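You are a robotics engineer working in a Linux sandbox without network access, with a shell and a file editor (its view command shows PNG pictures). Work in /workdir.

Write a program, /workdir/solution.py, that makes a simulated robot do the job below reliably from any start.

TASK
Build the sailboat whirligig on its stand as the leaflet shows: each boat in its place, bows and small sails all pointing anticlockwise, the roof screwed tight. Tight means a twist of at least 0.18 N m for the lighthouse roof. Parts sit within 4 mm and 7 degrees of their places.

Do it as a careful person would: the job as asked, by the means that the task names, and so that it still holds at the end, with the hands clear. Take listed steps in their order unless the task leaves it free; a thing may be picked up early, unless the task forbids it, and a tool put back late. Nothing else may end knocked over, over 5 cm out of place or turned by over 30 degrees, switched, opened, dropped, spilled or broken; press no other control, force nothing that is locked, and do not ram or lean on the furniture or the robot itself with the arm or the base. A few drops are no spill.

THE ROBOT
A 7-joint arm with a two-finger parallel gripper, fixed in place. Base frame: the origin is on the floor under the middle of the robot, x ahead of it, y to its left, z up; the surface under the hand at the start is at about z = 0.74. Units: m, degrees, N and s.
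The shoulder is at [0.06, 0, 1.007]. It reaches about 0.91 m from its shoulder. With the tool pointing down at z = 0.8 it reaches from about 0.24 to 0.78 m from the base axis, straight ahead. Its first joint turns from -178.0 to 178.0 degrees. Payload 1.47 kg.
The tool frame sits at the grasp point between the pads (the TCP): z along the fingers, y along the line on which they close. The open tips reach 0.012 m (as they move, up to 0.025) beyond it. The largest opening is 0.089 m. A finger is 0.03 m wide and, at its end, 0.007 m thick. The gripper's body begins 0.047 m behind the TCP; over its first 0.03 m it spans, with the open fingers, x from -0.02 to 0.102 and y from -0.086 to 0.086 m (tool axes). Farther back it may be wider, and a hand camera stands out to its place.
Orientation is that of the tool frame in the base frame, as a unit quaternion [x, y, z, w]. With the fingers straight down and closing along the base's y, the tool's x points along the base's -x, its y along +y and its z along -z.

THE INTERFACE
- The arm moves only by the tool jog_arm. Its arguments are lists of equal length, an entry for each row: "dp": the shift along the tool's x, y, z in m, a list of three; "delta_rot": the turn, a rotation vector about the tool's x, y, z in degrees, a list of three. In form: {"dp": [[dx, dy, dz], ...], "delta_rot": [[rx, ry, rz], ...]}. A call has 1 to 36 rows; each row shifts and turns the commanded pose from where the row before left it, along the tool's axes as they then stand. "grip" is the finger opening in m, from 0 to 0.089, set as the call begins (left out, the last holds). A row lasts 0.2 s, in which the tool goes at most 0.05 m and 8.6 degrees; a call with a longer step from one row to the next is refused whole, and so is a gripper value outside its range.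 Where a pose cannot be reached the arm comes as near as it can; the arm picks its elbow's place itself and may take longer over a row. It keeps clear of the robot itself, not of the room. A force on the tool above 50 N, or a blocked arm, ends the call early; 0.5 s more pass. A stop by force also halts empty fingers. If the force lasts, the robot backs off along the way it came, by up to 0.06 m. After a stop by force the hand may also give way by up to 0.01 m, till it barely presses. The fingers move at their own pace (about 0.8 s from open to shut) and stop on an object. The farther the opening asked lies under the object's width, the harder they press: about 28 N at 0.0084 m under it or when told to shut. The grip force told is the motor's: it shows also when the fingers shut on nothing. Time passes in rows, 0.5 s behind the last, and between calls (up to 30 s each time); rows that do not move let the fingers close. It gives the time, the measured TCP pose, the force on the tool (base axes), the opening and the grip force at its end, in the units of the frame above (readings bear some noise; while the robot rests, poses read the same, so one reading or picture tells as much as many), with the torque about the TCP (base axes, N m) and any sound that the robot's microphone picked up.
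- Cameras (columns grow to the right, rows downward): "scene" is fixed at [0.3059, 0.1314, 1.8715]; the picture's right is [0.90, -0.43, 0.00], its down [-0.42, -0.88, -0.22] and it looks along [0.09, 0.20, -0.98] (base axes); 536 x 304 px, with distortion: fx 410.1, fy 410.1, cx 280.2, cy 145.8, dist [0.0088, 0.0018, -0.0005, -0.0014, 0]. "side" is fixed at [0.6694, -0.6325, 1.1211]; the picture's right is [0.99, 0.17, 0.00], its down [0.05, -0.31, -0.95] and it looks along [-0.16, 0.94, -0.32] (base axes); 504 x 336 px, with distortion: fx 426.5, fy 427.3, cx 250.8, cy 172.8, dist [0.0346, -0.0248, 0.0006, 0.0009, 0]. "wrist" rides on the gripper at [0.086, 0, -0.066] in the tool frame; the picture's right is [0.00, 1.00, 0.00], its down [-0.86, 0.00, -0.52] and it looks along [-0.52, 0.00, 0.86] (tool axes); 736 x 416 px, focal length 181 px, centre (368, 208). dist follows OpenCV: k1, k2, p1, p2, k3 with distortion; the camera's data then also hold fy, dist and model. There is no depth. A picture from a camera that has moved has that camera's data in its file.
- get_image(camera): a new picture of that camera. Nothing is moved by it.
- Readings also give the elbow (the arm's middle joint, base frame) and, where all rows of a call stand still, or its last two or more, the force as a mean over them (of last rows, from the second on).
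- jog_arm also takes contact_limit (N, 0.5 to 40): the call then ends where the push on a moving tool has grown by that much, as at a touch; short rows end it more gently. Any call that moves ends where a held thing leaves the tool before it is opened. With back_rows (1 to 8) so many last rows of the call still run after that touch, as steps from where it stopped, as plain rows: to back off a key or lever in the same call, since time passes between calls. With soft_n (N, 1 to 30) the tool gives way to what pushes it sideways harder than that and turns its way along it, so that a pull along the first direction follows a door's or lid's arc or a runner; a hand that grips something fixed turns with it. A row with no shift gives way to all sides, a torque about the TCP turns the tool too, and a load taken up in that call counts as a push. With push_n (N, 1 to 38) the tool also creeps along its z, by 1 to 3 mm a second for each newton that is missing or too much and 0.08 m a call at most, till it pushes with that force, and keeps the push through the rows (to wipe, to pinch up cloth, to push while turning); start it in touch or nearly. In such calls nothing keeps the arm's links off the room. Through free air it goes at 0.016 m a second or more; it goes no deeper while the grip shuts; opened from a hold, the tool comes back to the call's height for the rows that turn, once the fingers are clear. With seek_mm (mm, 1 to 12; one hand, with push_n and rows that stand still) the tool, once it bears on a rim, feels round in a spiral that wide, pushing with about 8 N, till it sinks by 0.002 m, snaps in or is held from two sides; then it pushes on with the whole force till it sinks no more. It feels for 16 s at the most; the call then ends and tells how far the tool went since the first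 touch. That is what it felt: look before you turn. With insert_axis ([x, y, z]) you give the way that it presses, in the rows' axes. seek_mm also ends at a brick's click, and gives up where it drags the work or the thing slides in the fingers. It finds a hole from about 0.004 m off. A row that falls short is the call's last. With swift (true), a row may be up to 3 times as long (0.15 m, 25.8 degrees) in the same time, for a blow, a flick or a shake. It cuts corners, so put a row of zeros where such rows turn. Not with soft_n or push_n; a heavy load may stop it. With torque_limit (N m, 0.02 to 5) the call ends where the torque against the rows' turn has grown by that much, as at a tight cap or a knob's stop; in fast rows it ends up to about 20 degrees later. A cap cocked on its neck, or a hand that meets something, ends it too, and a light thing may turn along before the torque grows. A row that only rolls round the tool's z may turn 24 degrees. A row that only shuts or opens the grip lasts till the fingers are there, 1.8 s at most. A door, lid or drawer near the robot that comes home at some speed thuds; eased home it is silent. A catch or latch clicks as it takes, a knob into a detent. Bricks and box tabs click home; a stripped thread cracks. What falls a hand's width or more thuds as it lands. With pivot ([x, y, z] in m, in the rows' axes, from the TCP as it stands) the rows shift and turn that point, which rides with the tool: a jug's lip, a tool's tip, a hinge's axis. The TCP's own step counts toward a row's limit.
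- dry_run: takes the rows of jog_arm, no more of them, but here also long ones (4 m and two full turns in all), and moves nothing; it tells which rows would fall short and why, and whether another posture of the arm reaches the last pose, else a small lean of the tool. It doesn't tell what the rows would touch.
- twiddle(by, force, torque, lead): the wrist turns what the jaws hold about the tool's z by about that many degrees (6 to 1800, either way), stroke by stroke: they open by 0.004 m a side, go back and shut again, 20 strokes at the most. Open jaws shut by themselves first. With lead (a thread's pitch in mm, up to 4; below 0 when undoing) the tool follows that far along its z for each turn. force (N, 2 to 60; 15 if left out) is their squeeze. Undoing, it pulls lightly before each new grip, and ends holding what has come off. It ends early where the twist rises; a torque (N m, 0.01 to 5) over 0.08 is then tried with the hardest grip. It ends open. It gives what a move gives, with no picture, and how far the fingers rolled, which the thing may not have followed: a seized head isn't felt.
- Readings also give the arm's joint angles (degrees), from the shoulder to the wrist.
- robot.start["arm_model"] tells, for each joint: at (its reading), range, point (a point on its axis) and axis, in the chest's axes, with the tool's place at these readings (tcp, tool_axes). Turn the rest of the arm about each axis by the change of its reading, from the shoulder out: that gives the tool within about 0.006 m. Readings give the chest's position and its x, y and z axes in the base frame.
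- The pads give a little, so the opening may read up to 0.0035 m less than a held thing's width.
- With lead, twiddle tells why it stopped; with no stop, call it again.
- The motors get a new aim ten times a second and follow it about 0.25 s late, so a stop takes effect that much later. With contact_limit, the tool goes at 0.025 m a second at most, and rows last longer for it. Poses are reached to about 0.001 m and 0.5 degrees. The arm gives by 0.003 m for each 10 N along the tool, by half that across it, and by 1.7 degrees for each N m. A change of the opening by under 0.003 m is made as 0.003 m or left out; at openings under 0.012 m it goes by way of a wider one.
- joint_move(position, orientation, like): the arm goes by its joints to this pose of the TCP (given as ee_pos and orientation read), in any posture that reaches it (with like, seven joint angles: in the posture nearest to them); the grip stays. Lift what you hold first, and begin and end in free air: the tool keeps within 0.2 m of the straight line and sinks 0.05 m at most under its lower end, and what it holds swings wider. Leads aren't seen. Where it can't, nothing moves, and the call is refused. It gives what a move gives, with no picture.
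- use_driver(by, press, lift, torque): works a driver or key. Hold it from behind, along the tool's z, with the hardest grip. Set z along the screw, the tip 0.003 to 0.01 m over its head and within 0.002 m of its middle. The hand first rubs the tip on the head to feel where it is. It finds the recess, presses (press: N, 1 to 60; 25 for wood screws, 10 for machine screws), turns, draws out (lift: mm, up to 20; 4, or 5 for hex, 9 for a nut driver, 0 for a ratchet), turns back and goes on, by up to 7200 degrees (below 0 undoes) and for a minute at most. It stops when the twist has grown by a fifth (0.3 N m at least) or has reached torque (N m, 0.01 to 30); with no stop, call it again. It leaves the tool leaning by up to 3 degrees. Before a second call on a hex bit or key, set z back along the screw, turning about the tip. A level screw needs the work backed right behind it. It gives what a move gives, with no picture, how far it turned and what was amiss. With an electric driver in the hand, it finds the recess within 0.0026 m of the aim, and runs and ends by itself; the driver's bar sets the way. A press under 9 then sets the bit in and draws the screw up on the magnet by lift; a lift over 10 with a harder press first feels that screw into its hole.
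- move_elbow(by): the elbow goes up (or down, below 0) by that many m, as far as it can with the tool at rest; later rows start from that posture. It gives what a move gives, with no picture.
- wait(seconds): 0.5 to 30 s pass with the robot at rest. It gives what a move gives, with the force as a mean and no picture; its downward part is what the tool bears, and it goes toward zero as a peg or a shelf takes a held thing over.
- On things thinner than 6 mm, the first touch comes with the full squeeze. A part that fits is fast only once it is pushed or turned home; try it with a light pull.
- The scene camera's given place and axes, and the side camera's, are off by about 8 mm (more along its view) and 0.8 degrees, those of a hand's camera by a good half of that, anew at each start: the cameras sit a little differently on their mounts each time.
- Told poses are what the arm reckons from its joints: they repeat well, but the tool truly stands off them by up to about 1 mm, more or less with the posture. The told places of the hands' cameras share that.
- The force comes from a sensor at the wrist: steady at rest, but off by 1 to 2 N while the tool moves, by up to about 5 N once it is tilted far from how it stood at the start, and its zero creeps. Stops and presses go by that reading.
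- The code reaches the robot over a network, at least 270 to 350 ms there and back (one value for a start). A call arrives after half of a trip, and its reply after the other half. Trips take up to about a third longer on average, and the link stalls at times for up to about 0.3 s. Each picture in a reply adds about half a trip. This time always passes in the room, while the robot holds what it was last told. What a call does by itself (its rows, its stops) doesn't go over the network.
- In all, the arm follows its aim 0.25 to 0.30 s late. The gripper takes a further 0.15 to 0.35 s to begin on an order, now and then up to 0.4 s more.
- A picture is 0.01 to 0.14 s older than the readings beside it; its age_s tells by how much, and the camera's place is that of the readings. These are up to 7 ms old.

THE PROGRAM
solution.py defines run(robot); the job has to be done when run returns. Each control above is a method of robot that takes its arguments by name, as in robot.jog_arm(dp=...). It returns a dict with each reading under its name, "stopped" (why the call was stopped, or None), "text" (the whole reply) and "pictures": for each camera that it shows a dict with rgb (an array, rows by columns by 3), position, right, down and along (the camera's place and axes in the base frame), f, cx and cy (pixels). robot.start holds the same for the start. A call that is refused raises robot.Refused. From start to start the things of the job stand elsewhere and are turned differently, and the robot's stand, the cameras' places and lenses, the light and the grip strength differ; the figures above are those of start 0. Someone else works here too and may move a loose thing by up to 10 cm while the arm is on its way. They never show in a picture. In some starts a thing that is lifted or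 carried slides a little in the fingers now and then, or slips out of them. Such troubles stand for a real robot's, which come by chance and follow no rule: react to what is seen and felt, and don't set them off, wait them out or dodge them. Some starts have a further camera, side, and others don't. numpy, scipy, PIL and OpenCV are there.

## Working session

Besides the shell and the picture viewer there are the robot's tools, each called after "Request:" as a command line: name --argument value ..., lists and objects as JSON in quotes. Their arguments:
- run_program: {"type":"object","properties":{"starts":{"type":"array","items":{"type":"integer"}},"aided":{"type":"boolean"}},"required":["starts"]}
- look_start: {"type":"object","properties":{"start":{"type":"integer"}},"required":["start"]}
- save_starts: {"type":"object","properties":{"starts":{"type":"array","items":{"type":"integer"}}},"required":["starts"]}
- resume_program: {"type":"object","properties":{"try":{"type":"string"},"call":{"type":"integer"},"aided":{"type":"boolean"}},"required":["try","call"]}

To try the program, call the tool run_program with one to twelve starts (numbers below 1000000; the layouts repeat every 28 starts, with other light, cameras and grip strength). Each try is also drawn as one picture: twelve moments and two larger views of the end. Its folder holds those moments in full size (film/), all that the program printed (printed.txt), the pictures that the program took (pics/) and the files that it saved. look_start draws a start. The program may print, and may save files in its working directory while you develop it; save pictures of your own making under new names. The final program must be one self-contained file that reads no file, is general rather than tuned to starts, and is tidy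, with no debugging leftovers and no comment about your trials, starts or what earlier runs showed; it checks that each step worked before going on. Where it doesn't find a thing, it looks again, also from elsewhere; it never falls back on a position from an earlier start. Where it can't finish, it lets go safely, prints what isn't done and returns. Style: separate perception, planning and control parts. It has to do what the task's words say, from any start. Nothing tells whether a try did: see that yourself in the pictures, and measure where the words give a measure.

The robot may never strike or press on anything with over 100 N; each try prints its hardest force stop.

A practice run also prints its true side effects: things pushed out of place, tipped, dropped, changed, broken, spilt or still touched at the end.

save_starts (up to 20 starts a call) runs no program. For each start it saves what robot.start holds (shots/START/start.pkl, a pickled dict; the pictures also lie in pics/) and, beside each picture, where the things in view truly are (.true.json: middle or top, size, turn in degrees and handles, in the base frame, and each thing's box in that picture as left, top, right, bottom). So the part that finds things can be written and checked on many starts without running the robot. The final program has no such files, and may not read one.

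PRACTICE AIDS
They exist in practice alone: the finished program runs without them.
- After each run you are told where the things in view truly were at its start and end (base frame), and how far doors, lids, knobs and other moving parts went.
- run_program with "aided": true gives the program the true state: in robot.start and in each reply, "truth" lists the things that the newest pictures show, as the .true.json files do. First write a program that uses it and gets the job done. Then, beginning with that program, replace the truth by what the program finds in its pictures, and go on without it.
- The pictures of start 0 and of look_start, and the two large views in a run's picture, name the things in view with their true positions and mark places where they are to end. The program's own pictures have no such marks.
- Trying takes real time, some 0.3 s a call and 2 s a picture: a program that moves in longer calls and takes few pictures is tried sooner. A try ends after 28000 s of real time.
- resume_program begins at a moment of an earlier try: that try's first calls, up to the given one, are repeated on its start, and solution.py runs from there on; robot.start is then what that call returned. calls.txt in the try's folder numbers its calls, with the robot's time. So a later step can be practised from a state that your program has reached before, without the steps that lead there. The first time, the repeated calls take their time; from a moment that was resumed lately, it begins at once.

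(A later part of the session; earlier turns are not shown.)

```bash
cd /workdir; cat src/60_job.py
```

```text
# ======================================================================================
# The job
# ======================================================================================

def survey_pose(direction, distance, height=1.08, tilt=25):
    return polar(direction, distance, height) @ turn("y", -tilt) @ FINGERS_DOWN


CLEAR_HEIGHT = 1.13
REST_POSES = [survey_pose(direction, 0.42, CLEAR_HEIGHT, 0) for direction in range(-50, 100, 20)]
SURVEY_ROUNDS = [
    [survey_pose(direction, 0.42) for direction in (-50, -15, 20, 55, 90)]
    + [survey_pose(direction, 0.68) for direction in (85, 59, 33, 7, -19, -45)],
    [survey_pose(direction, 0.55, 1.06, 10) for direction in range(-60, 110, 20)]
    + [survey_pose(direction, 0.74, 1.06, 35) for direction in range(98, -70, -26)],
]


class Builder:
    """Carries out the leaflet's steps, and checks each by eye or by feel."""

    TRIES = 4
    TIGHT = 0.3     # N m, with room to spare over what the task asks

    def __init__(self, robot):
        self.arm, self.scene = Arm(robot), Scene()
        self.kinematics = Kinematics(robot.start)
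        self.planner = Planner(self.kinematics, self.scene)
        self.width = 0.0
        self.calibrated = self.roof_tight = False

    # ---- Getting about

    def travel(self, goal):
        """Goes to a pose. Turns that could flip the wrist are made by the joints, high up."""
        leaning = min(tilt_of(self.arm.tool), tilt_of(goal)) < 140
        if self.arm.contorted or (leaning and has_moved(self.arm.tool, goal, 0.2, 20)):
            self.take_up_posture(self.planner.within_reach(shift(z=CLEAR_HEIGHT - goal[2, 3]) @ goal))
        route = self.planner.route(self.arm.tool, goal, self.arm.opening)
        if not route:
            raise Trouble("there is no clear way for the hand")
        self.arm.move(route)
        self.arm.raise_elbow()

    def back_off(self, height):
        self.arm.move(self.planner.climb(self.arm.tool, self.arm.tool[2, 3] + height), step=0.02)

    def take_up_posture(self, *poses):
        """Lifts the hand above everything and goes by the joints to one of the poses, or else to a rest pose."""
        with suppress(Trouble):
            self.back_off(CLEAR_HEIGHT - self.arm.tool[2, 3])
        for pose in [*poses, *sorted(REST_POSES, key=lambda pose: gap(pose, self.arm.tool))]:
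            angles = self.kinematics.solve(pose)
            if angles is not None and self.arm.set_posture(pose, angles):
                return

    def retreat(self):
        """Takes the hand up and away from the work: by a planned way if there is one, else straight up."""
        with suppress(Trouble):
            self.back_off(Planner.HOVER)
            self.travel(min(REST_POSES, key=lambda pose: gap(pose, self.arm.tool)))
        self.take_up_posture()

    # ---- Looking

    def look_from(self, pose):
        self.travel(self.planner.within_reach(pose))
        return self.arm.look()

    def look_round(self, point, height, yaws=(-135, -45, 45, 135)):
        """Views of a point from all sides."""
        above = upright(*point[:2], height, bearing(point))
        poses = [above @ turn("z", yaw) @ FINGERS_DOWN for yaw in yaws]
        return [self.look_from(self.planner.viewpoint(pose, self.arm.opening, 0.0, -0.03)) for pose in poses]

    def survey(self, find_parts):
        """Looks the table over until find_parts has found all that was missing; gives the views."""
        self.arm.set_jaws(Planner.WIDEST)
        views = []
        for poses in SURVEY_ROUNDS:
            views += [self.look_from(pose) for pose in poses]
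            self.arm.camera.grey = table_grey(views)
            find_parts(views)
            if not self.scene.missing():
                break
        return views

    def get_bearings(self):
        """Finds the parts and the table, and how the camera sits from close looks at the stand."""
        self.scene.bodies.clear()
        views = self.survey(self.scene.take_stock)
        stand = self.part(STAND)
        for yaws in ((-135, -45, 45, 135), (150, 60, -30, -120)):
            if self.scene.calibrate(self.look_round(stand.middle, 0.945, yaws), views):
                break
        self.scene.map_table(views)
        self.calibrated = True

    def study(self, kind, points):
        """Looks at points from all sides till a part is plain to see; gives the likeliest part, or None."""
        merit, best = 0.5, None
        for point in points:
            found = self.scene.make_out(kind, point, self.look_round(point, point[2] + 0.11))
            merit, best = max((merit, best), found, key=itemgetter(0))
            if merit > 0.62:
                break
        if best:
            self.scene.add(best)
        return best

    def examine(self, body):
        """Finds out anew how a part lies; gives it."""
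        self.scene.forget(body)
        if not (found := self.study(body.kind, [body.middle])):
            raise Trouble(f"the {body.kind.name} isn't where it was")
        return found

    def track_down(self, views):
        """Checks on all that was known, and follows up where missing parts may have got to."""
        self.scene.review(views)
        for kind in self.scene.missing():
            if kind.grips:
                self.study(kind, self.scene.leads(kind, views))

    def part(self, kind):
        if not self.scene.the(kind):
            raise Trouble(f"the {kind.name} is nowhere to be seen")
        return self.scene.the(kind)

    # ---- Handling a part

    def reach_for(self, body, grasp):
        """Brings the open jaws round a part; tells False, with the hand above, if it has been moved."""
        before, hold = body.pose, inverse(body.pose) @ grasp.tool
        self.arm.set_jaws(grasp.opening)
        if not (self.scene.sight(body, [self.look_from(shift(z=Planner.HOVER) @ grasp.tool)]) or body.tumbled):
            self.scene.forget(body)
            raise Trouble(f"the {body.kind.name} isn't where it was")
        if has_moved(before, body.pose):
            return False
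        before = body.pose
        self.arm.move([shift(z=Planner.HOVER) @ before @ hold])
        if self.arm.feel(before @ hold):
            self.scene.forget(body)
            raise Trouble(f"the hand touched something on its way to the {body.kind.name}")
        if (self.scene.sight(body, [self.arm.look()]) or body.tumbled) and not has_moved(before, body.pose, 4 * MM):
            return True
        self.arm.rise(Planner.HOVER)
        return False

    def shut_on(self, grip):
        self.width = grip.width
        self.arm.set_jaws(max(grip.width - 12 * MM, 0.0))

    def take(self, body, choose_grasp):
        """Picks a part up with the grasp that choose_grasp gives; tells False if it gives none."""
        for _ in range(self.TRIES):
            grasp, before = choose_grasp(), body.pose
            if not grasp:
                return False
            if self.reach_for(body, grasp):
                break
        else:
            self.scene.forget(body)
            raise Trouble(f"the {body.kind.name} is seen at another place each time")
        way_out, in_doubt = self.planner.way_out(body), grasp.grip.makeshift or body.tumbled
        if body.kind is SAIL and room_below(grasp.grip, before) < 3 * MM:
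            self.arm.feel(shift(z=-5 * MM) @ self.arm.tool, 2, MM)      # it lies flat: the tips must reach the table
        self.shut_on(grasp.grip)
        seen = self.scene.seize(body, self.arm.look(), inverse(before) @ grasp.tool)
        if self.arm.jaws_empty or not -4 * MM < self.arm.opening - self.width < 8 * MM or not (seen or in_doubt):
            self.arm.set_jaws(grasp.opening)
            self.scene.forget(body, self.arm.tool)
            raise Trouble(f"the jaws didn't shut well on the {body.kind.name}")
        self.width = max(self.width, self.arm.opening)
        if way_out.any():
            self.arm.rise(5 * MM)
            self.arm.feel(shift(*way_out) @ self.arm.tool)
        self.back_off(Planner.HOVER)
        return True

    def open_jaws(self):
        """Opens the jaws a little and lifts the hand off the part; a finger beneath it is drawn out first."""
        self.arm.set_jaws(self.width + 10 * MM)
        if abs(self.arm.tool[2, 1]) > 0.3:
            self.arm.move([self.arm.tool @ shift(z=-0.03)], step=0.01)
        self.back_off(self.planner.clear_height(self.arm.tool, self.arm.opening, 0.02))

    def let_go(self, pose, joint=None):
        """Lets the held part come to rest at a pose."""
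        body = self.scene.held
        body.pose, body.held, body.joint = pose, False, joint
        self.open_jaws()

    def set_down(self):
        """Puts the held part on the nearest free spot (a sail on the rack), or else right below the hand."""
        body = self.scene.held
        spot, level = self.planner.perch(self.width) if body.kind is SAIL else None, RACK_TOP
        if spot is None:
            spot, level = self.planner.free_spot(self.width, self.arm.tool), TABLE_Z
        if spot is not None:
            self.travel(shift(z=Planner.HOVER) @ spot)
        bottom = body.shape.bottom(self.arm.tool @ body.pose)
        tips = lowest_point(hand_boxes(self.width + 10 * MM), self.arm.tool)
        down = shift(z=level - bottom) @ self.arm.tool
        self.arm.lower(down[2, 3] + max(bottom - tips, -5 * MM))
        pose = down @ body.pose
        self.let_go(upright(*pose[:2, 3], TABLE_Z, heading(pose)) if tilt_of(pose) < 5 else pose)

    def put_away(self):
        """Puts the held part where it is easy to take up again."""
        slot = self.planner.free_slot(self.width) if self.scene.held.kind is SAIL else None
        if slot:
            self.insert(slot)
        else:
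            self.set_down()

    def relocate(self, body):
        """Moves a part to where it is easy to take up; gives it as it lies then."""
        if self.take(body, lambda: self.planner.parking(body)):
            self.put_away()
            return self.examine(body) if body.tumbled else body
        self.drag(body)
        return self.examine(body)

    def drag(self, body):
        """Draws a part out into the open with the fingertips."""
        if not (plan := self.planner.dragging(body)):
            self.scene.forget(body)
            raise Trouble(f"the {body.kind.name} can't be got at where it lies")
        tool, step = plan
        self.arm.set_jaws(0.0)
        self.travel(shift(z=Planner.HOVER) @ tool)
        self.arm.drag(tool, step)
        body.pose = shift(*step) @ body.pose
        self.back_off(Planner.HOVER)

    def fetch(self, body, joint):
        """Takes a part up so that it can be fitted, by way of a better place if need be."""
        if body.tumbled:
            body = self.examine(body)
        for _ in range(self.TRIES + 1):
            if self.take(body, lambda: self.planner.fitting(body, joint)):
                return
            body = self.relocate(body)
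        raise Trouble(f"the {body.kind.name} can't be brought to its place")

    def gauge(self, mouth):
        """Touches the held sail's foot down beside a slot. Seen edge on, it doesn't show how far it has slid."""
        beside = mouth @ shift(y=9 * MM) @ inverse(self.scene.held.pose)
        above = shift(z=SAIL_SLIDE + 0.01) @ beside
        self.arm.move([above])
        if not self.arm.feel(shift(z=-0.012) @ beside, 3, 2 * MM):
            raise Trouble("the sail's foot isn't felt beside the slot")
        slide = self.arm.tool[2, 3] - beside[2, 3]
        self.scene.slide_held(slide)
        self.arm.move([shift(z=max(slide, 0)) @ above])

    def line_up(self, joint):
        """Looks at the held part and its seat from close by; gives the pose that the part is to take."""
        body = self.scene.held
        for _ in range(self.TRIES):
            before, held = self.scene.seat(joint), body.pose
            tool = self.planner.placing(self.scene.seats(joint), joint.depth, inverse(held),
                                        self.width, self.planner.obstacles())[1]
            if tool is None:
                raise Trouble(f"the {body.kind.name} can't be fitted the way it is held")
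            view = self.look_from(self.planner.viewpoint(shift(z=joint.depth) @ tool, self.arm.opening, 0.035))
            seat = self.scene.sight_seat(joint, [view])
            if seat is None:
                raise Trouble(f"the {joint.base.name} isn't where it was")
            if has_moved(before, self.scene.seat(joint)):
                continue
            seat = seat @ inverse(before) @ tool @ held
            if body.kind is SAIL:
                self.gauge(shift(z=joint.depth) @ seat)
            if not self.scene.sight_held(view):
                raise Trouble(f"the {body.kind.name} isn't seen between the fingers")
            if not has_moved(held, body.pose):
                return seat
        raise Trouble(f"the {joint.base.name} is seen at another place each time")

    def insert(self, joint):
        """Brings the held part down onto its seat, or as near as the hand can go, and lets go."""
        body, seat = self.scene.held, self.line_up(joint)
        seated = seat @ inverse(body.pose)
        mouth = shift(z=joint.depth) @ seated
        self.arm.move([shift(z=0.02) @ mouth, shift(z=0.02) @ mouth, shift(z=6 * MM) @ mouth], step=0.02)
        self.arm.work_down(seated[2, 3] + self.planner.clear_height(seated, self.width + 10 * MM, MM))
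        if self.arm.tool[2, 3] > mouth[2, 3] - min(joint.depth / 2, 7 * MM):
            raise Trouble(f"the {body.kind.name} didn't go onto the {joint.base.name}")
        self.let_go(self.scene.seat(joint) if joint.base is STAND else seat, joint)

    def height_on_seat(self, body):
        """Looks at a fitted part, from all sides if need be; gives how far it stands above its seat."""
        def measure(views):
            self.scene.sight(self.scene.foundation(body), views)
            return self.scene.sight_mounted(body, views)

        height = None
        if gap(self.arm.tool, body.pose) < 0.06:
            height = measure([self.look_from(self.planner.viewpoint(self.arm.tool, self.arm.opening, 0.06))])
        if height is None:
            height = measure(self.look_round(body.middle, body.middle[2] + 0.11))
        if height is None:
            self.scene.forget(body)
            raise Trouble(f"the {body.kind.name} isn't seen on its seat")
        return height

    def square(self, body, height):
        """Shuts the jaws on a part that stands proud of its seat, which squares it, and works it down."""
        seat = body.pose
        body.pose = shift(z=height) @ seat
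        grasp = self.planner.squaring(body)
        body.pose = seat
        if grasp:
            self.arm.set_jaws(grasp.opening)
            self.travel(shift(z=Planner.HOVER) @ grasp.tool)
            if not self.arm.feel(grasp.tool):
                self.shut_on(grasp.grip)
                self.arm.work_down(grasp.tool[2, 3] - min(height, 15 * MM))
            self.open_jaws()

    # ---- The steps

    def make_room(self):
        """Settles how the cross is to stand, and moves parts away that it would cover."""
        stand = self.part(STAND)
        stand.pose = upright(*stand.pose[:3, 3], self.planner.cross_heading())
        for body in self.planner.in_the_way():
            self.relocate(body)

    def mount(self, joint, part=None):
        """Fits a part at a joint unless it is there already, and sees that it has gone home."""
        if not self.scene.at(joint):
            self.fetch(part or self.part(joint.kind), joint)
            self.insert(joint)
        body = self.scene.at(joint)
        for _ in range(self.TRIES):
            height = 0.0 if body.checked else self.height_on_seat(body)
            if height < Scene.HOME:
                body.checked = True
                return
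            self.square(body, height)
        raise Trouble(f"the {body.kind.name} hasn't gone all the way down")

    def screw_roof(self):
        roof, grip = self.part(ROOF), ROOF.grips[0]
        above = upright(*roof.pose[:3, 3], bearing(roof.pose[:3, 3]))
        tool = above @ hand_on(grip_frame(grip, above), grip.width, 0)
        self.arm.set_jaws(grip.width + 12 * MM)
        self.travel(shift(z=0.04) @ tool)
        self.arm.feel(tool)
        for _ in range(8):
            tight = self.arm.screw(self.TIGHT)
            self.arm.move([shift(z=max(self.arm.tool[2, 3] - tool[2, 3], -4 * MM)) @ tool])
            if tight:
                break
        self.arm.rise(0.05)
        if not tight or self.height_on_seat(roof) > -2 * MM:
            raise Trouble("the roof isn't screwed down")
        roof.pose, self.roof_tight = shift(z=-5 * MM) @ roof.pose, True

    def mount_sails(self):
        for joint in filter(self.scene.at, SAIL_JOINTS):
            self.mount(joint)
        while joints := [joint for joint in SAIL_JOINTS if not self.scene.at(joint)]:
            if not self.scene.spare_sails():
                raise Trouble("a sail is nowhere to be seen")
            self.mount(*self.planner.next_sail(joints))

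    def assemble(self):
        """Carries out all steps that are still open, in the leaflet's order, and looks the result over."""
        for joint in ROD_JOINTS:
            if joint.kind is TEAL_ARM and not self.scene.at(joint):
                self.make_room()
            self.mount(joint)
        if not self.roof_tight:
            self.screw_roof()
        for joint in HULL_JOINTS:
            self.mount(joint)
        self.mount_sails()
        self.scene.review(self.look_round(self.part(STAND).middle, 1.0))
        if self.open_steps():
            raise Trouble("a part is no longer seen in its place")

    def open_steps(self):
        steps = [f"{joint.kind.name} on the {joint.base.name}" for joint in LEAFLET_JOINTS
                 if not (self.scene.at(joint) and self.scene.at(joint).checked)]
        return steps + ["screwing the roof tight"] * (not self.roof_tight)

    def withdraw(self):
        """Puts down whatever the hand holds and takes it up and away from the work."""
        for put_down in (self.put_away, self.set_down, None):
            self.arm.rest()
            if self.scene.held and self.arm.jaws_empty:
                self.scene.forget(self.scene.held, self.arm.tool)
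            self.retreat()
            if not (self.scene.held and put_down):
                return
            with suppress(Trouble):
                put_down()

    def build(self):
        """Builds the whirligig. After trouble it looks the table over anew and goes on from there."""
        failures = Counter()
        while max(failures.values(), default=0) <= self.TRIES:
            try:
                if failures:
                    self.withdraw()
                else:
                    self.take_up_posture()
                if self.calibrated:
                    self.survey(self.track_down)
                else:
                    self.get_bearings()
                self.assemble()
                break
            except Trouble as trouble:
                print(f"Trouble: {trouble}.")
                failures[len(self.open_steps())] += 1
        with suppress(Trouble):
            self.withdraw()


def run(robot):
    builder = Builder(robot)
    builder.build()
    for step in builder.open_steps():
        print(f"Not done: {step}.")
```

```bash
cd /workdir; sed -n 212,268p src/30_find.py; cat src/20_fit.py
```

```text
    merit, body = max(map(refined, starts), key=itemgetter(0))

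    steps = [shift(*step) for step in 6 * MM * np.vstack([np.eye(3), -np.eye(3)])]
    turns = sides + [turn("y", angle) for angle in (15, -15, 180)]
    changes = steps + [about(kind.shape.middle, change) for change in turns]
    changes += [about(kind.shape.middle, turn("z", 180)) @ shift(x * MM) for x in range(-9, 10, 3)]
    before = -1.0
    while merit > before + 0.02:
        before = merit
        poses = [body.pose @ change for change in changes]
        poses += [about(body.middle, turn("z", yaw)) @ body.pose for yaw in range(30, 360, 30)]
        merit, body = max((merit, body), *map(refined, poses), key=itemgetter(0))
    if tilt_of(body.pose) < 4 and body.pose[2, 3] < TABLE_Z + 4 * MM:
        best_fit(body, [upright(*body.pose[:2, 3], TABLE_Z, heading(body.pose))], views, others)
    return body


class Scene:
    """What is known to be where."""

    WORKSPACE = (0.45, 0.05), 0.8
    REACH = 0.85        # no part can be taken up from farther out
    HOME = 3.5 * MM     # a part that is seen no higher above its seat has gone home
    SEARCH_ORDER = [STAND, TEAL_ARM, *HULLS, RACK, WHITE_ARM, LEAFLET, BRASS_DISC, GALLERY, WHITE_TOWER,
                    ROOF, LANTERN, BLACK_TOWER]

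    def __init__(self):
        self.bodies = []
        self.held_as_seen = None
        self.last_seen = {}
        self.table = self.ground = np.zeros((0, 2), np.float32)
        self.clutter = np.zeros((0, 3))

    def the(self, kind):
        return next((body for body in self.bodies if body.kind is kind), None)

    def at(self, joint):
        return next((body for body in self.bodies if body.joint is joint), None)

    def riders(self, base):
        """All that a thing bears."""
        borne = [body for body in self.bodies if body.joint and body.joint.base is base.kind]
        return borne + [rider for body in borne for rider in self.riders(body)]

    def foundation(self, body):
        """The thing on the table that bears a body, or else the body itself."""
        return self.foundation(self.the(body.joint.base)) if body.joint else body

    def spare_sails(self):
        return [body for body in self.bodies if body.kind is SAIL and body.joint not in SAIL_JOINTS]

    @property
    def held(self):
        return next((body for body in self.bodies if body.held), None)

    def without(self, *bodies):
        return [body for body in self.bodies if body not in bodies]


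# ======================================================================================
# Perception
# ======================================================================================

CAMERA_MOUNT = shift(0.0865, 0, -0.067) @ turn("y", -31.16) @ turn("z", 90)

# How far a fit may turn a body (degrees) and shift it (mm) about and along x, y and z.
ON_TABLE = (0, 0, 5, 8, 8, 0)
ON_SEAT = (0, 0, 2, 1.5, 1.5, 0)
IN_HAND = (1.5, 5, 0, 4, 1.5, 4)
SLIDING = (0, 0, 0, 0, 0.5, 4)
TUMBLED = (8, 8, 8, 6, 6, 6)

# Hue range (degrees), then the saturations and brightnesses (table = 1) at which a match
# is nil and full.
COLOURS = {
    "table": (None, (0.16, 0.08), (0.4, 0.6)),
    "white": (None, (0.33, 0.25), (1.1, 2.1)),
    "canvas": (None, (0.45, 0.35), (1.1, 1.8)),
    "black": (None, (9, 8), (0.95, 0.35)),
    "red": ((-12, 16), (0.25, 0.35), (0.3, 0.5)),
    "orange": ((20, 45), (0.24, 0.32), (0.8, 1.1)),
    "wood": ((18, 45), (0.11, 0.19), (0.8, 1.1)),
    "brass": ((24, 56), (0.1, 0.18), (0.6, 0.8)),
    "yellow": ((35, 62), (0.12, 0.2), (0.7, 1.0)),
    "green": ((95, 128), (0.09, 0.17), (0.25, 0.45)),
    "sea green": ((127, 160), (0.07, 0.15), (0.25, 0.45)),
    "teal": ((163, 198), (0.14, 0.22), (0.25, 0.45)),
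    "blue": ((205, 236), (0.2, 0.3), (0.25, 0.45)),
}


@dataclass(eq=False)
class Body:
    """A thing and its pose (in the tool frame while it is held).

    joint is where it sits, if it isn't loose, and checked tells that it was seen to be home there.
    """
    kind: Kind
    pose: np.ndarray
    held: bool = False
    joint: Joint = None
    checked: bool = False

    @property
    def shape(self):
        return self.kind.shape

    @property
    def middle(self):
        return apply(self.pose, self.shape.middle)

    @property
    def skin(self):
        return apply(self.pose, self.shape.skin)

    @property
    def tumbled(self):
        """Whether it doesn't stand upright, as no loose sail does."""
        return tilt_of(self.pose) > 5 or (self.kind is SAIL and not self.joint)

    def pose_in(self, view):
        return view.tool @ self.pose if self.held else self.pose


class HandCamera:
    """How the camera truly sits, relative to its told pose, and how it shows the table's grey."""

    def __init__(self):
        self.error = np.zeros(6)
        self.correction = np.eye(4)
        self.grey = np.full(3, 110, np.float32)


def ramp(values, nil, full):
    return np.clip((values - nil) / (full - nil), 0, 1)


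class View:
    """One picture of the hand camera."""

    def __init__(self, picture, camera, opening):
        axes = np.column_stack([picture["right"], picture["down"], picture["along"]])
        self.told = make_pose(Rotation.from_matrix(axes).as_matrix(), picture["position"])
        self.tool = self.told @ inverse(CAMERA_MOUNT)
        self.camera, self.hand = camera, hand_shape(round(opening / MM))
        self.focal = picture["f"]
        self.centre = np.array([picture["cx"], picture["cy"]]) - 0.5
        self.image = cv2.GaussianBlur(np.asarray(picture["rgb"], np.float32), (0, 0), 0.6)
        self.size = np.array(self.image.shape[1::-1])

    @property
    def pose(self):
        return self.told @ self.camera.correction

    def project(self, points):
        local = apply(inverse(self.pose), points)
        return self.centre + self.focal * local[..., :2] / np.maximum(local[..., 2:], 1e-3)

    def sample(self, pixels, image):
        return cv2.remap(image, np.asarray(pixels, np.float32), None, cv2.INTER_LINEAR,
                         borderMode=cv2.BORDER_REPLICATE)

    @cached_property
    def tints(self):
        return cv2.split(cv2.cvtColor(self.image / self.camera.grey, cv2.COLOR_RGB2HSV))

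    @lru_cache(maxsize=8)
    def likeness(self, colour):
        """For each pixel, how well it matches one of the COLOURS (or print), from 0 to 1."""
        if colour == "print":
            shade = np.log(self.image.mean(2) + 8)
            return ramp(cv2.GaussianBlur(abs(shade - cv2.GaussianBlur(shade, (0, 0), 2)), (0, 0), 2), 0.02, 0.04)
        hues, saturations, brightnesses = COLOURS[colour]
        hue, saturation, brightness = self.tints
        match = ramp(saturation, *saturations) * ramp(brightness, *brightnesses)
        if hues:
            match *= ramp(abs(wrap(hue - sum(hues) / 2)) - (hues[1] - hues[0]) / 2, 4, -4)
        return match

    def silhouette(self, shape, pose, grow=0):
        """The pixels that a shape covers, grown (or shrunk) by some pixels."""
        mask = np.zeros(self.image.shape[:2], np.uint8)
        for corners in shape.corners:
            if apply(inverse(self.pose) @ pose, corners)[:, 2].max() > 0.02:
                pixels = np.clip(self.project(apply(pose, corners)), -5e4, 5e4)
                cv2.fillConvexPoly(mask, cv2.convexHull((8 * pixels).round().astype(np.int32)), 1, shift=3)
        kernel = np.ones((2 * abs(grow) + 1,) * 2, np.uint8)
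        return (cv2.dilate if grow > 0 else cv2.erode)(mask, kernel) > 0

    @cached_property
    def hand_pixels(self):
        return self.silhouette(self.hand, self.tool, 5)

    @cached_property
    def steepness(self):
        """For each pixel, the cosine between its ray and the plumb line."""
        pixels = np.dstack(np.meshgrid(*map(np.arange, self.size)))
        rays = unit(np.dstack([pixels - self.centre, np.full(pixels.shape[:2], self.focal)]))
        return np.maximum(-rays @ self.told[2, :3], 0).astype(np.float32)

    def free_of(self, others):
        """The pixels that show neither the hand nor any of the others."""
        covered = self.hand_pixels.copy()
        for body in others:
            covered |= self.silhouette(body.shape, body.pose_in(self), 1)
        return ~covered

    def colour_distance(self, colour, others):
        """For each pixel, how far off the nearest one of a colour is; little where others cover it."""
        own = (self.likeness(colour) > 0.3) & ~self.hand_pixels
        for body in others:
            own &= ~self.silhouette(body.shape, body.pose_in(self), 2) | (self.likeness(body.kind.colour) < 0.1)
        distance = cv2.distanceTransform(np.uint8(~own), cv2.DIST_L2, 3)
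        return np.where(self.free_of(others), 6 * np.log1p(distance / 6), np.clip(distance, 1, 3)).astype(np.float32)

    def sees(self, points, others=()):
        """Which points are in the picture and hidden neither by the hand nor by others."""
        pixels, eye = self.project(points), self.pose[:3, 3]
        seen = ((pixels > 4) & (pixels < self.size - 5)).all(-1)
        for shape, pose in [(self.hand, self.tool)] + [(b.shape, b.pose_in(self)) for b in others]:
            back = inverse(pose)
            seen[seen] = ~shape.hides(apply(back, points[seen]), apply(back, eye), 1.2 * MM)
        return seen

    def edges_of(self, body, others=()):
        """The visible edge points of a body: places, pixels, pixel normals and weights."""
        pose = body.pose_in(self)
        eye = apply(inverse(pose), self.pose[:3, 3])
        points, tangents, weights = body.shape.edges_from(eye)
        seen = ~body.shape.hides(points, eye, -0.25 * MM)
        points, tangents = apply(pose, points), tangents @ pose[:3, :3].T
        seen[seen] = self.sees(points[seen], [b for b in others if b is not body])
        points, pixels = points[seen], self.project(points[seen])
        along = unit(self.project(points + 0.5 * MM * tangents[seen]) - pixels)
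        return points, pixels, along[:, ::-1] * (1, -1), weights[seen]

    def find_edges(self, pixels, normals, reach):
        """For each pixel, the offset along its normal to the likeliest edge, and how distinct that is."""
        steps = np.arange(-reach - 2.0, reach + 2.01, 0.5)
        profile = self.sample(pixels[:, None] + steps[:, None] * normals[:, None], self.image)
        slope = np.linalg.norm(profile[:, 2:] - profile[:, :-2], axis=2)
        before, middle, after = slope[:, :-2], slope[:, 1:-1], slope[:, 2:]
        merit = np.sqrt(middle) * np.exp(-0.5 * (steps[2:-2] / (0.6 * reach)) ** 2)
        merit *= (middle >= before) & (middle > after)
        pick = np.arange(len(pixels)), merit.argmax(1)
        bend = np.minimum(before[pick] - 2 * middle[pick] + after[pick], -1e-6)
        offset = steps[2:-2][pick[1]] + np.clip(0.25 * (before[pick] - after[pick]) / bend, -0.5, 0.5)
        return offset, np.clip((middle[pick] - 2.0) / 10.0, 0.0, 1.0) * (merit[pick] > 0)


def fit(bodies, views, others=(), play=ON_TABLE, reaches=(4, 3, 2, 1.5, 1.5), calibrate=False):
    """Moves the bodies (and the camera's mount) until their edges lie on those in the views."""
    camera, everything = views[0].camera, list(bodies) + [b for b in others if b not in bodies]
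    play = np.tile(np.r_[np.radians(play[:3]), np.array(play[3:]) * MM], len(bodies))
    play = np.r_[play, np.r_[np.radians([0.8] * 3), [6 * MM] * 3] * calibrate]
    free, moved = play > 0, np.r_[np.zeros(6 * len(bodies)), camera.error]
    for reach in reaches:
        rows, offsets, weights = [np.zeros((0, len(play)))], [np.zeros(0)], [np.zeros(0)]
        for view, (index, body) in product(views, enumerate(bodies)):
            points, pixels, normals, weight = view.edges_of(body, everything)
            if len(points) < 5:
                continue
            offset, distinct = view.find_edges(pixels, normals, reach)
            local = apply(inverse(view.pose), points)
            pull = np.c_[normals, -(normals * local[:, :2]).sum(1) / local[:, 2]] * view.focal / local[:, 2:]
            frame = (view.tool if body.held else np.eye(4)) @ shift(*body.middle)
            own_pull = pull @ view.pose[:3, :3].T @ frame[:3, :3]
            row = np.zeros((len(points), len(play)))
            row[:, 6 * index:6 * index + 6] = np.c_[np.cross(apply(inverse(frame), points), own_pull), own_pull]
            row[:, -6:] = -np.c_[np.cross(local, pull), pull]
            rows.append(row)
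            offsets.append(offset)
            weights.append(weight * distinct)
        rows, offsets, weights = np.vstack(rows)[:, free], np.concatenate(offsets), np.concatenate(weights)
        step, stiffness = np.zeros(len(play)), 1 / play[free] ** 2
        for scale in (0.6, 0.4, 0.3, 0.3):
            trust = weights / (1 + ((offsets - rows @ step[free]) / (scale * reach)) ** 2) ** 2
            step[free] = np.linalg.solve(rows.T * trust @ rows + np.diag(stiffness),
                                         rows.T @ (trust * offsets) - stiffness * moved[free])
        moved += step
        camera.error, camera.correction = moved[-6:].copy(), twist(moved[-6:])
        for index, body in enumerate(bodies):
            body.pose = about(body.middle, twist(step[6 * index:6 * index + 6])) @ body.pose


def support(body, views, others=()):
    """The share of a body's visible edges that the views bear out (0 if too few are visible)."""
    agreed = total = 0.0
    for view in views:
        points, pixels, normals, weight = view.edges_of(body, others)
        if len(points) >= 5:
            offset, distinct = view.find_edges(pixels, normals, 1.5)
            agreed += (weight * distinct * np.exp(-0.5 * (offset / 0.8) ** 2)).sum()
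            total += weight.sum()
    return agreed / max(total, 15.0)
```

```bash
cd /workdir; cat lg.py rec.py chk.py; cat src/50_arm.py
```

```text
from dv import *
import json,sys,os
from PIL import Image
ALL={k.name:k for k in Scene.SEARCH_ORDER+[SAIL]}
LJ=[None]+RACK_JOINTS+LEAFLET_JOINTS
def rundir(r): return sorted(glob.glob('/workdir/runs/%s*'%r))[-1] if not os.path.isdir('/workdir/runs/'+r) else '/workdir/runs/'+r
class Run:
    def __init__(s,r):
        s.d=rundir(r);s.L=pickle.load(open(s.d+'/log.pkl','rb'));s.k=int(s.d.split('start')[1].split('_')[0]);s.E={e['call']:e for e in s.L if 'pic' in e}
    def scene(s,e):
        S=Scene();S.table=e['table'];S.ground=e.get('ground',e['table']);S.clutter=e['clutter'];S.held_as_seen=e['seen']
        for n,p,h,m in e['bodies']:
            S.bodies.append(Body(ALL[n],p,h,LJ[m]))
        return S
    def after(s,c): return s.scene(next(e for e in s.L if e['call']>c or 'pic' not in e))
    def before(s,c): return s.scene(s.E[c])
    def cam(s,e=None):
        e=e or s.L[-1];c=HandCamera();c.error=e['error'].copy();c.correction=twist(c.error);c.grey=e['grey'];return c
    def view(s,c,cam=None):
        e=s.E[c];p=dict(e['pic']);p['rgb']=np.array(Image.open(sorted(glob.glob(s.d+'/pics/*_wrist.png'),key=lambda f:int(f.split('/')[-1].split('_')[0]))[1+list(s.E).index(c)]).convert('RGB'));v=View(p,cam or s.cam(),e['opening']);v.rgb=p['rgb'];return v
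    def ls(s):
        for c,e in s.E.items(): print(c,'/'.join(e['stack']),[n for n,p,h,m in e['bodies'] if h])


# ---- development recorder
import pickle as _pk, time as _time, traceback as _tb
np.set_printoptions(suppress=True, precision=3, linewidth=200)
_JOINTS = [None] + RACK_JOINTS + LEAFLET_JOINTS; _OUT = open('trace.txt', 'w'); _TRUE = {}
_LOG = []; _B = []; _N = [0, 0.0]; _LAST = {}
def _snap():
    s = _B[0].scene
    return dict(bodies=[(b.kind.name, b.pose.copy(), b.held, _JOINTS.index(b.joint)) for b in s.bodies], error=_B[0].arm.camera.error.copy(), grey=_B[0].arm.camera.grey.copy(), table=s.table, ground=s.ground, clutter=s.clutter, seen=s.held_as_seen)
def _say(*a): _print('%4d %6.1f' % tuple(_N), *a, file=_OUT, flush=True)
import builtins; _print = builtins.print
def _tell(*a): _say(*a); _print('%4d' % _N[0], *a)
def _truth(T):
    for t in T or ():
        c = np.array(t['centre']); n = t['name']
        if 'sail' in n: continue
        if n in _TRUE and np.linalg.norm(c - _TRUE[n][0]) > 0.004 and not any(n.split()[0] == k.split()[0] and n.split()[-1] == k.split()[-1] for k in _TRUE[n][2] | _HANDLED): _tell('MOVED', n, _TRUE[n][0], c, _TRUE[n][1], t['yaw'], t['tilt'])
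        _TRUE[n] = c, t['yaw'], set()
    h = _B[0].scene.held
    if h:
        p = apply(_B[0].arm.tool @ h.pose, h.shape.middle); near = min(T or [], key=lambda t: np.linalg.norm(t['centre'] - p), default=None)
        if near and np.linalg.norm(near['centre'] - p) < 0.05: _say('   true held', near['name'], ((near['centre'] - p) @ _B[0].arm.tool[:3, :3] / MM).round(1), near['tilt'])
_HANDLED = set()
class _Robot:
    def __init__(s, r): s._r = r; s.start = r.start; s.Refused = r.Refused
    def __getattr__(s, n):
        def call(**kw):
            if _B[0].scene.held: _HANDLED.add(_B[0].scene.held.kind.name)
            rep = getattr(s._r, n)(**kw); _N[0] += 1; _N[1] = rep.get('time_s', _N[1])
            if n == 'get_image':
                _truth(rep.get('truth'))
                _LOG.append(dict(call=_N[0], opening=_B[0].arm.opening, stack=[f.name for f in _tb.extract_stack() if f.name[0] != '_' and f.name not in ('call', 'look', 'wrapped', 'run', '<module>')][-4:], truth=rep.get('truth'), pic={k: v for k, v in rep['pictures'][kw['camera']].items() if k != 'rgb'}, **_snap()))
            else:
                _LAST.update(rep)
                st = rep.get('stopped')
                if st and 'as much as was asked' not in st and n != 'twiddle': _tell('STOP', n, st)
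                if n != 'jog_arm' or (st and 'as much as was asked' not in st): _say('  .', n, st, np.round(rep['joint angles']).astype(int), rep['gripper_width'], rep['ee_pos'])
                extra = [l for l in rep['text'].split('\n') if l.split(':')[0] not in ('time_s', 'ee_pos', 'orientation', 'force', 'ft_torque', 'gripper_width', 'grasp_force', 'joint angles', 'elbow', 'chest position', 'chest axes', 'fingers rolled', 'strokes') and not l.startswith(('stopped', 'mean force', 'joints allow', 'stops so far', 'hardest press'))]
                if extra and n != 'move_elbow': _say('  !', extra)
            return rep
        return call
def _trace(cls, name, after):
    f = getattr(cls, name)
    def wrapped(self, *a, **k):
        before = {b: b.pose for b in _B[0].scene.bodies}
        r = f(self, *a, **k); after(self, a, r, before); return r
    setattr(cls, name, wrapped)
def _d(p, q): return '%s %s' % (((q - p)[:3, 3] / MM).round(1), np.degrees(Rotation.from_matrix(q[:3, :3] @ p[:3, :3].T).as_rotvec()).round(1))
_trace(Scene, 'sight', lambda s, a, r, B: len(a[1]) == 1 and _say(' sight', a[0].kind.name, r, _d(B[a[0]], a[0].pose), '%.2f %.2f' % (support(a[0], a[1], s.bodies), colour_match(a[0], a[1], s.bodies))))
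def _close(s, a, r, B):
    _say(' closely', a[0].kind.name, None if r is None else _d(a[0].pose, r) + ' %.2f' % support(Body(a[0].kind, r), a[1], s.without(a[0])))
_trace(Scene, 'sight_closely', _close)
_trace(Scene, 'sight_mounted', lambda s, a, r, B: _say(' mounted', a[0].kind.name, r if r is None else round(r / MM, 1), 'yaw %.1f' % heading(s.the(STAND).pose)))
_trace(Scene, 'seize', lambda s, a, r, B: _say(' seize', a[0].kind.name, r, 'off', _d(inverse(a[2]), inverse(a[1].tool) @ B[a[0]]), 'bias', _d(a[0].pose, s.held_as_seen), 'w', _B[0].arm.opening, 'tilt %.0f' % (180 - tilt_of(a[1].tool)), np.round(_B[0].arm.angles).astype(int)))
def _held(s, a, r, B):
    m, p = s.pose_in_hand([s.held_as_seen], a[0], IN_HAND); (_tell if has_moved(B[s.held], s.held.pose, 1.5 * MM, 1.5) else _say)(' held', r, _d(B[s.held], s.held.pose), 'free', _d(s.held_as_seen, p), '%.2f' % m, np.round(_B[0].arm.angles).astype(int))
_trace(Scene, 'sight_held', _held)
_trace(Planner, 'in_the_way', lambda s, a, r, B: _say('in the way', [k.kind.name for k in r], 'yaw', heading(s.scene.the(STAND).pose)))
_trace(Builder, 'get_bearings', lambda s, a, r, B: _say('cal', np.degrees(s.arm.camera.error[:3]), s.arm.camera.error[3:] / MM, [k.name for k in s.scene.missing()]))
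_trace(Builder, 'set_down', lambda s, a, r, B: _say('set down'))
def _made(s, a, r, B):
    m, r = r
    T = [t for e in _LOG[-4:] for t in e['truth'] or () if all(w in t['name'].split() for w in a[0].name.split())]
    t = min(T[::-1], key=lambda t: round(np.linalg.norm(t['centre'] - (r.middle if r else a[1])), 2), default=None)
    _say('made out', a[0].name, 'lead', a[1], '%.2f' % m, r and ('joint' if r.joint else '', r.middle, round(tilt_of(r.pose))), 'true', t and (t['centre'], t['tilt']))
_trace(Scene, 'make_out', _made)
_trace(Planner, 'dragging', lambda s, a, r, B: _tell('drag', a[0].kind.name, a[0].middle, round(tilt_of(a[0].pose)), r and (r[0][:3, 3], round(180 - tilt_of(r[0])), r[1])))
_trace(Arm, 'drag', lambda s, a, r, B: _say('dragged F', _LAST['force'], s.tool[:3, 3]))
_fe = Arm.feel; _TAPS = []
def _feel(self, *a, **k):
    r = _fe(self, *a, **k); _TAPS.append(self.tool[2, 3]); return r
Arm.feel = _feel
_wd = Arm.work_down
def _work_down(self, height):
    _TAPS.clear(); _wd(self, height); _say(' down taps', len(_TAPS), ((np.array(_TAPS) - height) / MM).round(1), 'F', _LAST['force'])
Arm.work_down = _work_down
def print(*a, **k): _print(*a, **k) if k else _tell(*a)
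_lg = Builder.let_go
def _let_go(self, pose, joint=None):
    _say(' let go', _d(pose, self.arm.tool @ self.scene.held.pose) if self.scene.held.kind.symmetry == 360 else (((self.arm.tool @ self.scene.held.pose) - pose)[:3, 3] / MM).round(1), 'F', _LAST['force']); _lg(self, pose, joint)
Builder.let_go = _let_go
_init = Builder.__init__
def _init2(self, robot): _B.append(self); _init(self, robot)
Builder.__init__ = _init2
_run = run
def run(robot):
    t0 = _time.time()
    try: _run(_Robot(robot))
    except Exception: _say(_tb.format_exc()); _print(_tb.format_exc()[-120:])
    _LOG.append(dict(call=_N[0], **_snap())); _pk.dump(_LOG, open('log.pkl', 'wb')); _say('END cpu %.0f real %.0f' % (_time.process_time(), _time.time() - t0))
_trace(Scene, 'slide_held', lambda s, a, r, B: (_tell if abs(a[0]) > 2 * MM else _say)(' gauge %.1f' % (a[0] / MM)))
"""checks the end state of runs against the leaflet, from the last truth that the recorder logged"""
import sys,glob,re
for d in sorted(glob.glob('/workdir/runs/%s*'%sys.argv[1])):
    L=open(d+'/trace.txt').read().split('\n')
    taps=[int(m[1]) for l in L if (m:=re.search(r'down taps (\d+)',l))]
    print(d.split('/')[-1],'taps',taps,[l for l in L if 'END' in l])
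    for l in L:
        if re.search('Trouble|made out|MOVED|STOP|drag|Not done|Error',l): print('   ',l[:170])


# ======================================================================================
# Control
# ======================================================================================

def hexagonal_grid(spacing, size):
    """Points (x, y) round the origin."""
    return [spacing * np.array([i + j / 2, j * np.sqrt(3) / 2]) for i, j in product(range(-size, size + 1), repeat=2)]


class Arm:
    """Moves the hand and reads its senses. Each move starts from the pose last read."""

    MAX_ROWS = 36

    def __init__(self, robot):
        self.robot, self.camera = robot, HandCamera()
        self._read(robot.start)
        self.opening_asked = self.opening

    def _read(self, reply):
        self.tool = make_pose(Rotation.from_quat(reply["orientation"]).as_matrix(), reply["ee_pos"])
        self.opening, self.angles = reply["gripper_width"], np.array(reply["joint angles"])
        self.force = np.array(reply["force"])

    def _order(self, control, **arguments):
        """Calls one of the robot's controls; gives the reason if it is stopped."""
        try:
            reply = control(**arguments)
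        except self.robot.Refused as refusal:
            raise Trouble(f"the robot refused a move ({refusal})") from refusal
        self._read(reply)
        return reply.get("stopped")

    def look(self):
        view = View(self.robot.get_image(camera="wrist")["pictures"]["wrist"], self.camera, self.opening)
        self.tool = view.tool
        return view

    def _jog(self, poses, step=0.04, pause=1, **options):
        """Goes through the poses in straight lines; gives the reason if it is stopped on the way."""
        rows = []
        for start, end in zip([self.tool] + poses, poses):
            offset, rotation = end[:3, 3] - start[:3, 3], rotation_between(start, end)
            count = int(max(np.linalg.norm(offset) / step, np.linalg.norm(rotation) / 8)) + 1
            for done in np.arange(count) / count:
                axes = start[:3, :3] @ Rotation.from_rotvec(done * rotation, degrees=True).as_matrix()
                rows.append(np.r_[offset @ axes, rotation] / count)
        rows = np.array(rows + [np.zeros(6)] * pause)
        for chunk in np.array_split(rows, -(-len(rows) // self.MAX_ROWS)):
            stopped = self._order(self.robot.jog_arm, dp=chunk[:, :3].tolist(), delta_rot=chunk[:, 3:].tolist(),
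                                  **options)
            if stopped:
                return stopped
        return None

    def move(self, poses, step=0.04):
        """Goes through the poses in free air."""
        stopped = self._jog(poses, step)
        if stopped or (poses and has_moved(self.tool, poses[-1], 0.012, 4)):
            raise Trouble(stopped or "the hand didn't get to where it was sent")

    def rise(self, height):
        self.move([shift(z=height) @ self.tool], step=0.02)

    def feel(self, pose, force=4, step=0.01):
        """Goes to a pose slowly; tells whether it touched something first."""
        stopped = self._jog([pose], step, contact_limit=force)
        if "as was asked" in (stopped or ""):
            return True
        if stopped or has_moved(self.tool, pose):
            raise Trouble(stopped or "the hand didn't get to where it was sent")
        return False

    def lower(self, height):
        """Goes straight down to a height, the last of the way very gently, unless it touches first."""
        goal = shift(z=height - self.tool[2, 3]) @ self.tool
        if not self.feel(shift(z=0.013) @ goal):
            self.feel(goal, 3, 2 * MM)

    def drag(self, pose, step):
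        """Goes down to a pose till the tips press lightly on something, and then sideways by a step."""
        self.lower(pose[2, 3] - 2 * MM)
        pressing = shift(z=-MM) @ self.tool
        self.move([pressing, shift(*step) @ pressing], step=8 * MM)

    def rest(self):
        self._order(self.robot.wait, seconds=1)

    @property
    def jaws_empty(self):
        return self.opening < self.opening_asked + 2 * MM

    def set_jaws(self, opening):
        self.opening_asked = opening
        self._jog([], pause=2, grip=opening)

    def set_posture(self, tool, angles):
        """Goes to a pose by the joints; tells whether it got there."""
        try:
            return not self._order(self.robot.joint_move, position=tool[:3, 3].tolist(), like=angles.tolist(),
                                   orientation=Rotation.from_matrix(tool[:3, :3]).as_quat().tolist())
        except Trouble:
            return False

    @property
    def contorted(self):
        return abs(self.angles[2]) > 75 or abs(self.angles[4]) > 120

    def raise_elbow(self):
        """Brings the elbow back up if it has wandered to the side."""
        if abs(self.angles[2]) > 30 and self.angles[1] > 12:
            self._order(self.robot.move_elbow, by=0.2)

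    def work_down(self, height):
        """Lowers a held part to a height, or as near to it as it will go.

        Where the part rubs, the hand gives way to the push. Where it stands on a ledge, the hand
        taps round the place where it got deepest, and ends there if nothing helps.
        """
        def pose_at(place, level):
            return shift(*place, level - start[2, 3]) @ start

        start, unloaded = self.tool, self.force
        place, deepest, ledge, untried, taps = np.zeros(2), np.zeros(2), np.inf, [], 0
        while self.feel(pose_at(place, height - 1.5 * MM), 3, 2 * MM):
            level, push, taps = self.tool[2, 3], (self.force - unloaded)[:2], taps + 1
            if level < ledge - 2.5 * MM:
                untried, taps = [step + place for step in hexagonal_grid(0.8 * MM, 6) if step.any()], 0
            if level < ledge - 0.6 * MM:
                deepest, ledge = place, level
            if level < height + 2 * MM or taps > 28:
                return
            if taps == 28:
                place = deepest
            elif np.linalg.norm(push) > 1.2 and taps % 2 == 0:
                place = place + 0.8 * MM * unit(push)
            else:
                place = untried.pop(np.argmin(np.linalg.norm(np.array(untried) - deepest, axis=1)))
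            clear = min(level, ledge + 0.6 * MM) + 2 * MM
            self.move([shift(z=clear - level) @ self.tool, pose_at(place, clear)])

    def screw(self, torque):
        """Turns what is between the jaws by one turn at most and unwinds the wrist; tells whether it got tight."""
        wrist = self.angles[6]
        stopped = self._order(self.robot.twiddle, by=360, force=25, torque=torque, lead=1.25)
        self.move([self.tool @ turn("z", share * (wrist - self.angles[6])) for share in (0.5, 1.0)])
        return "torque asked" in (stopped or "")
```

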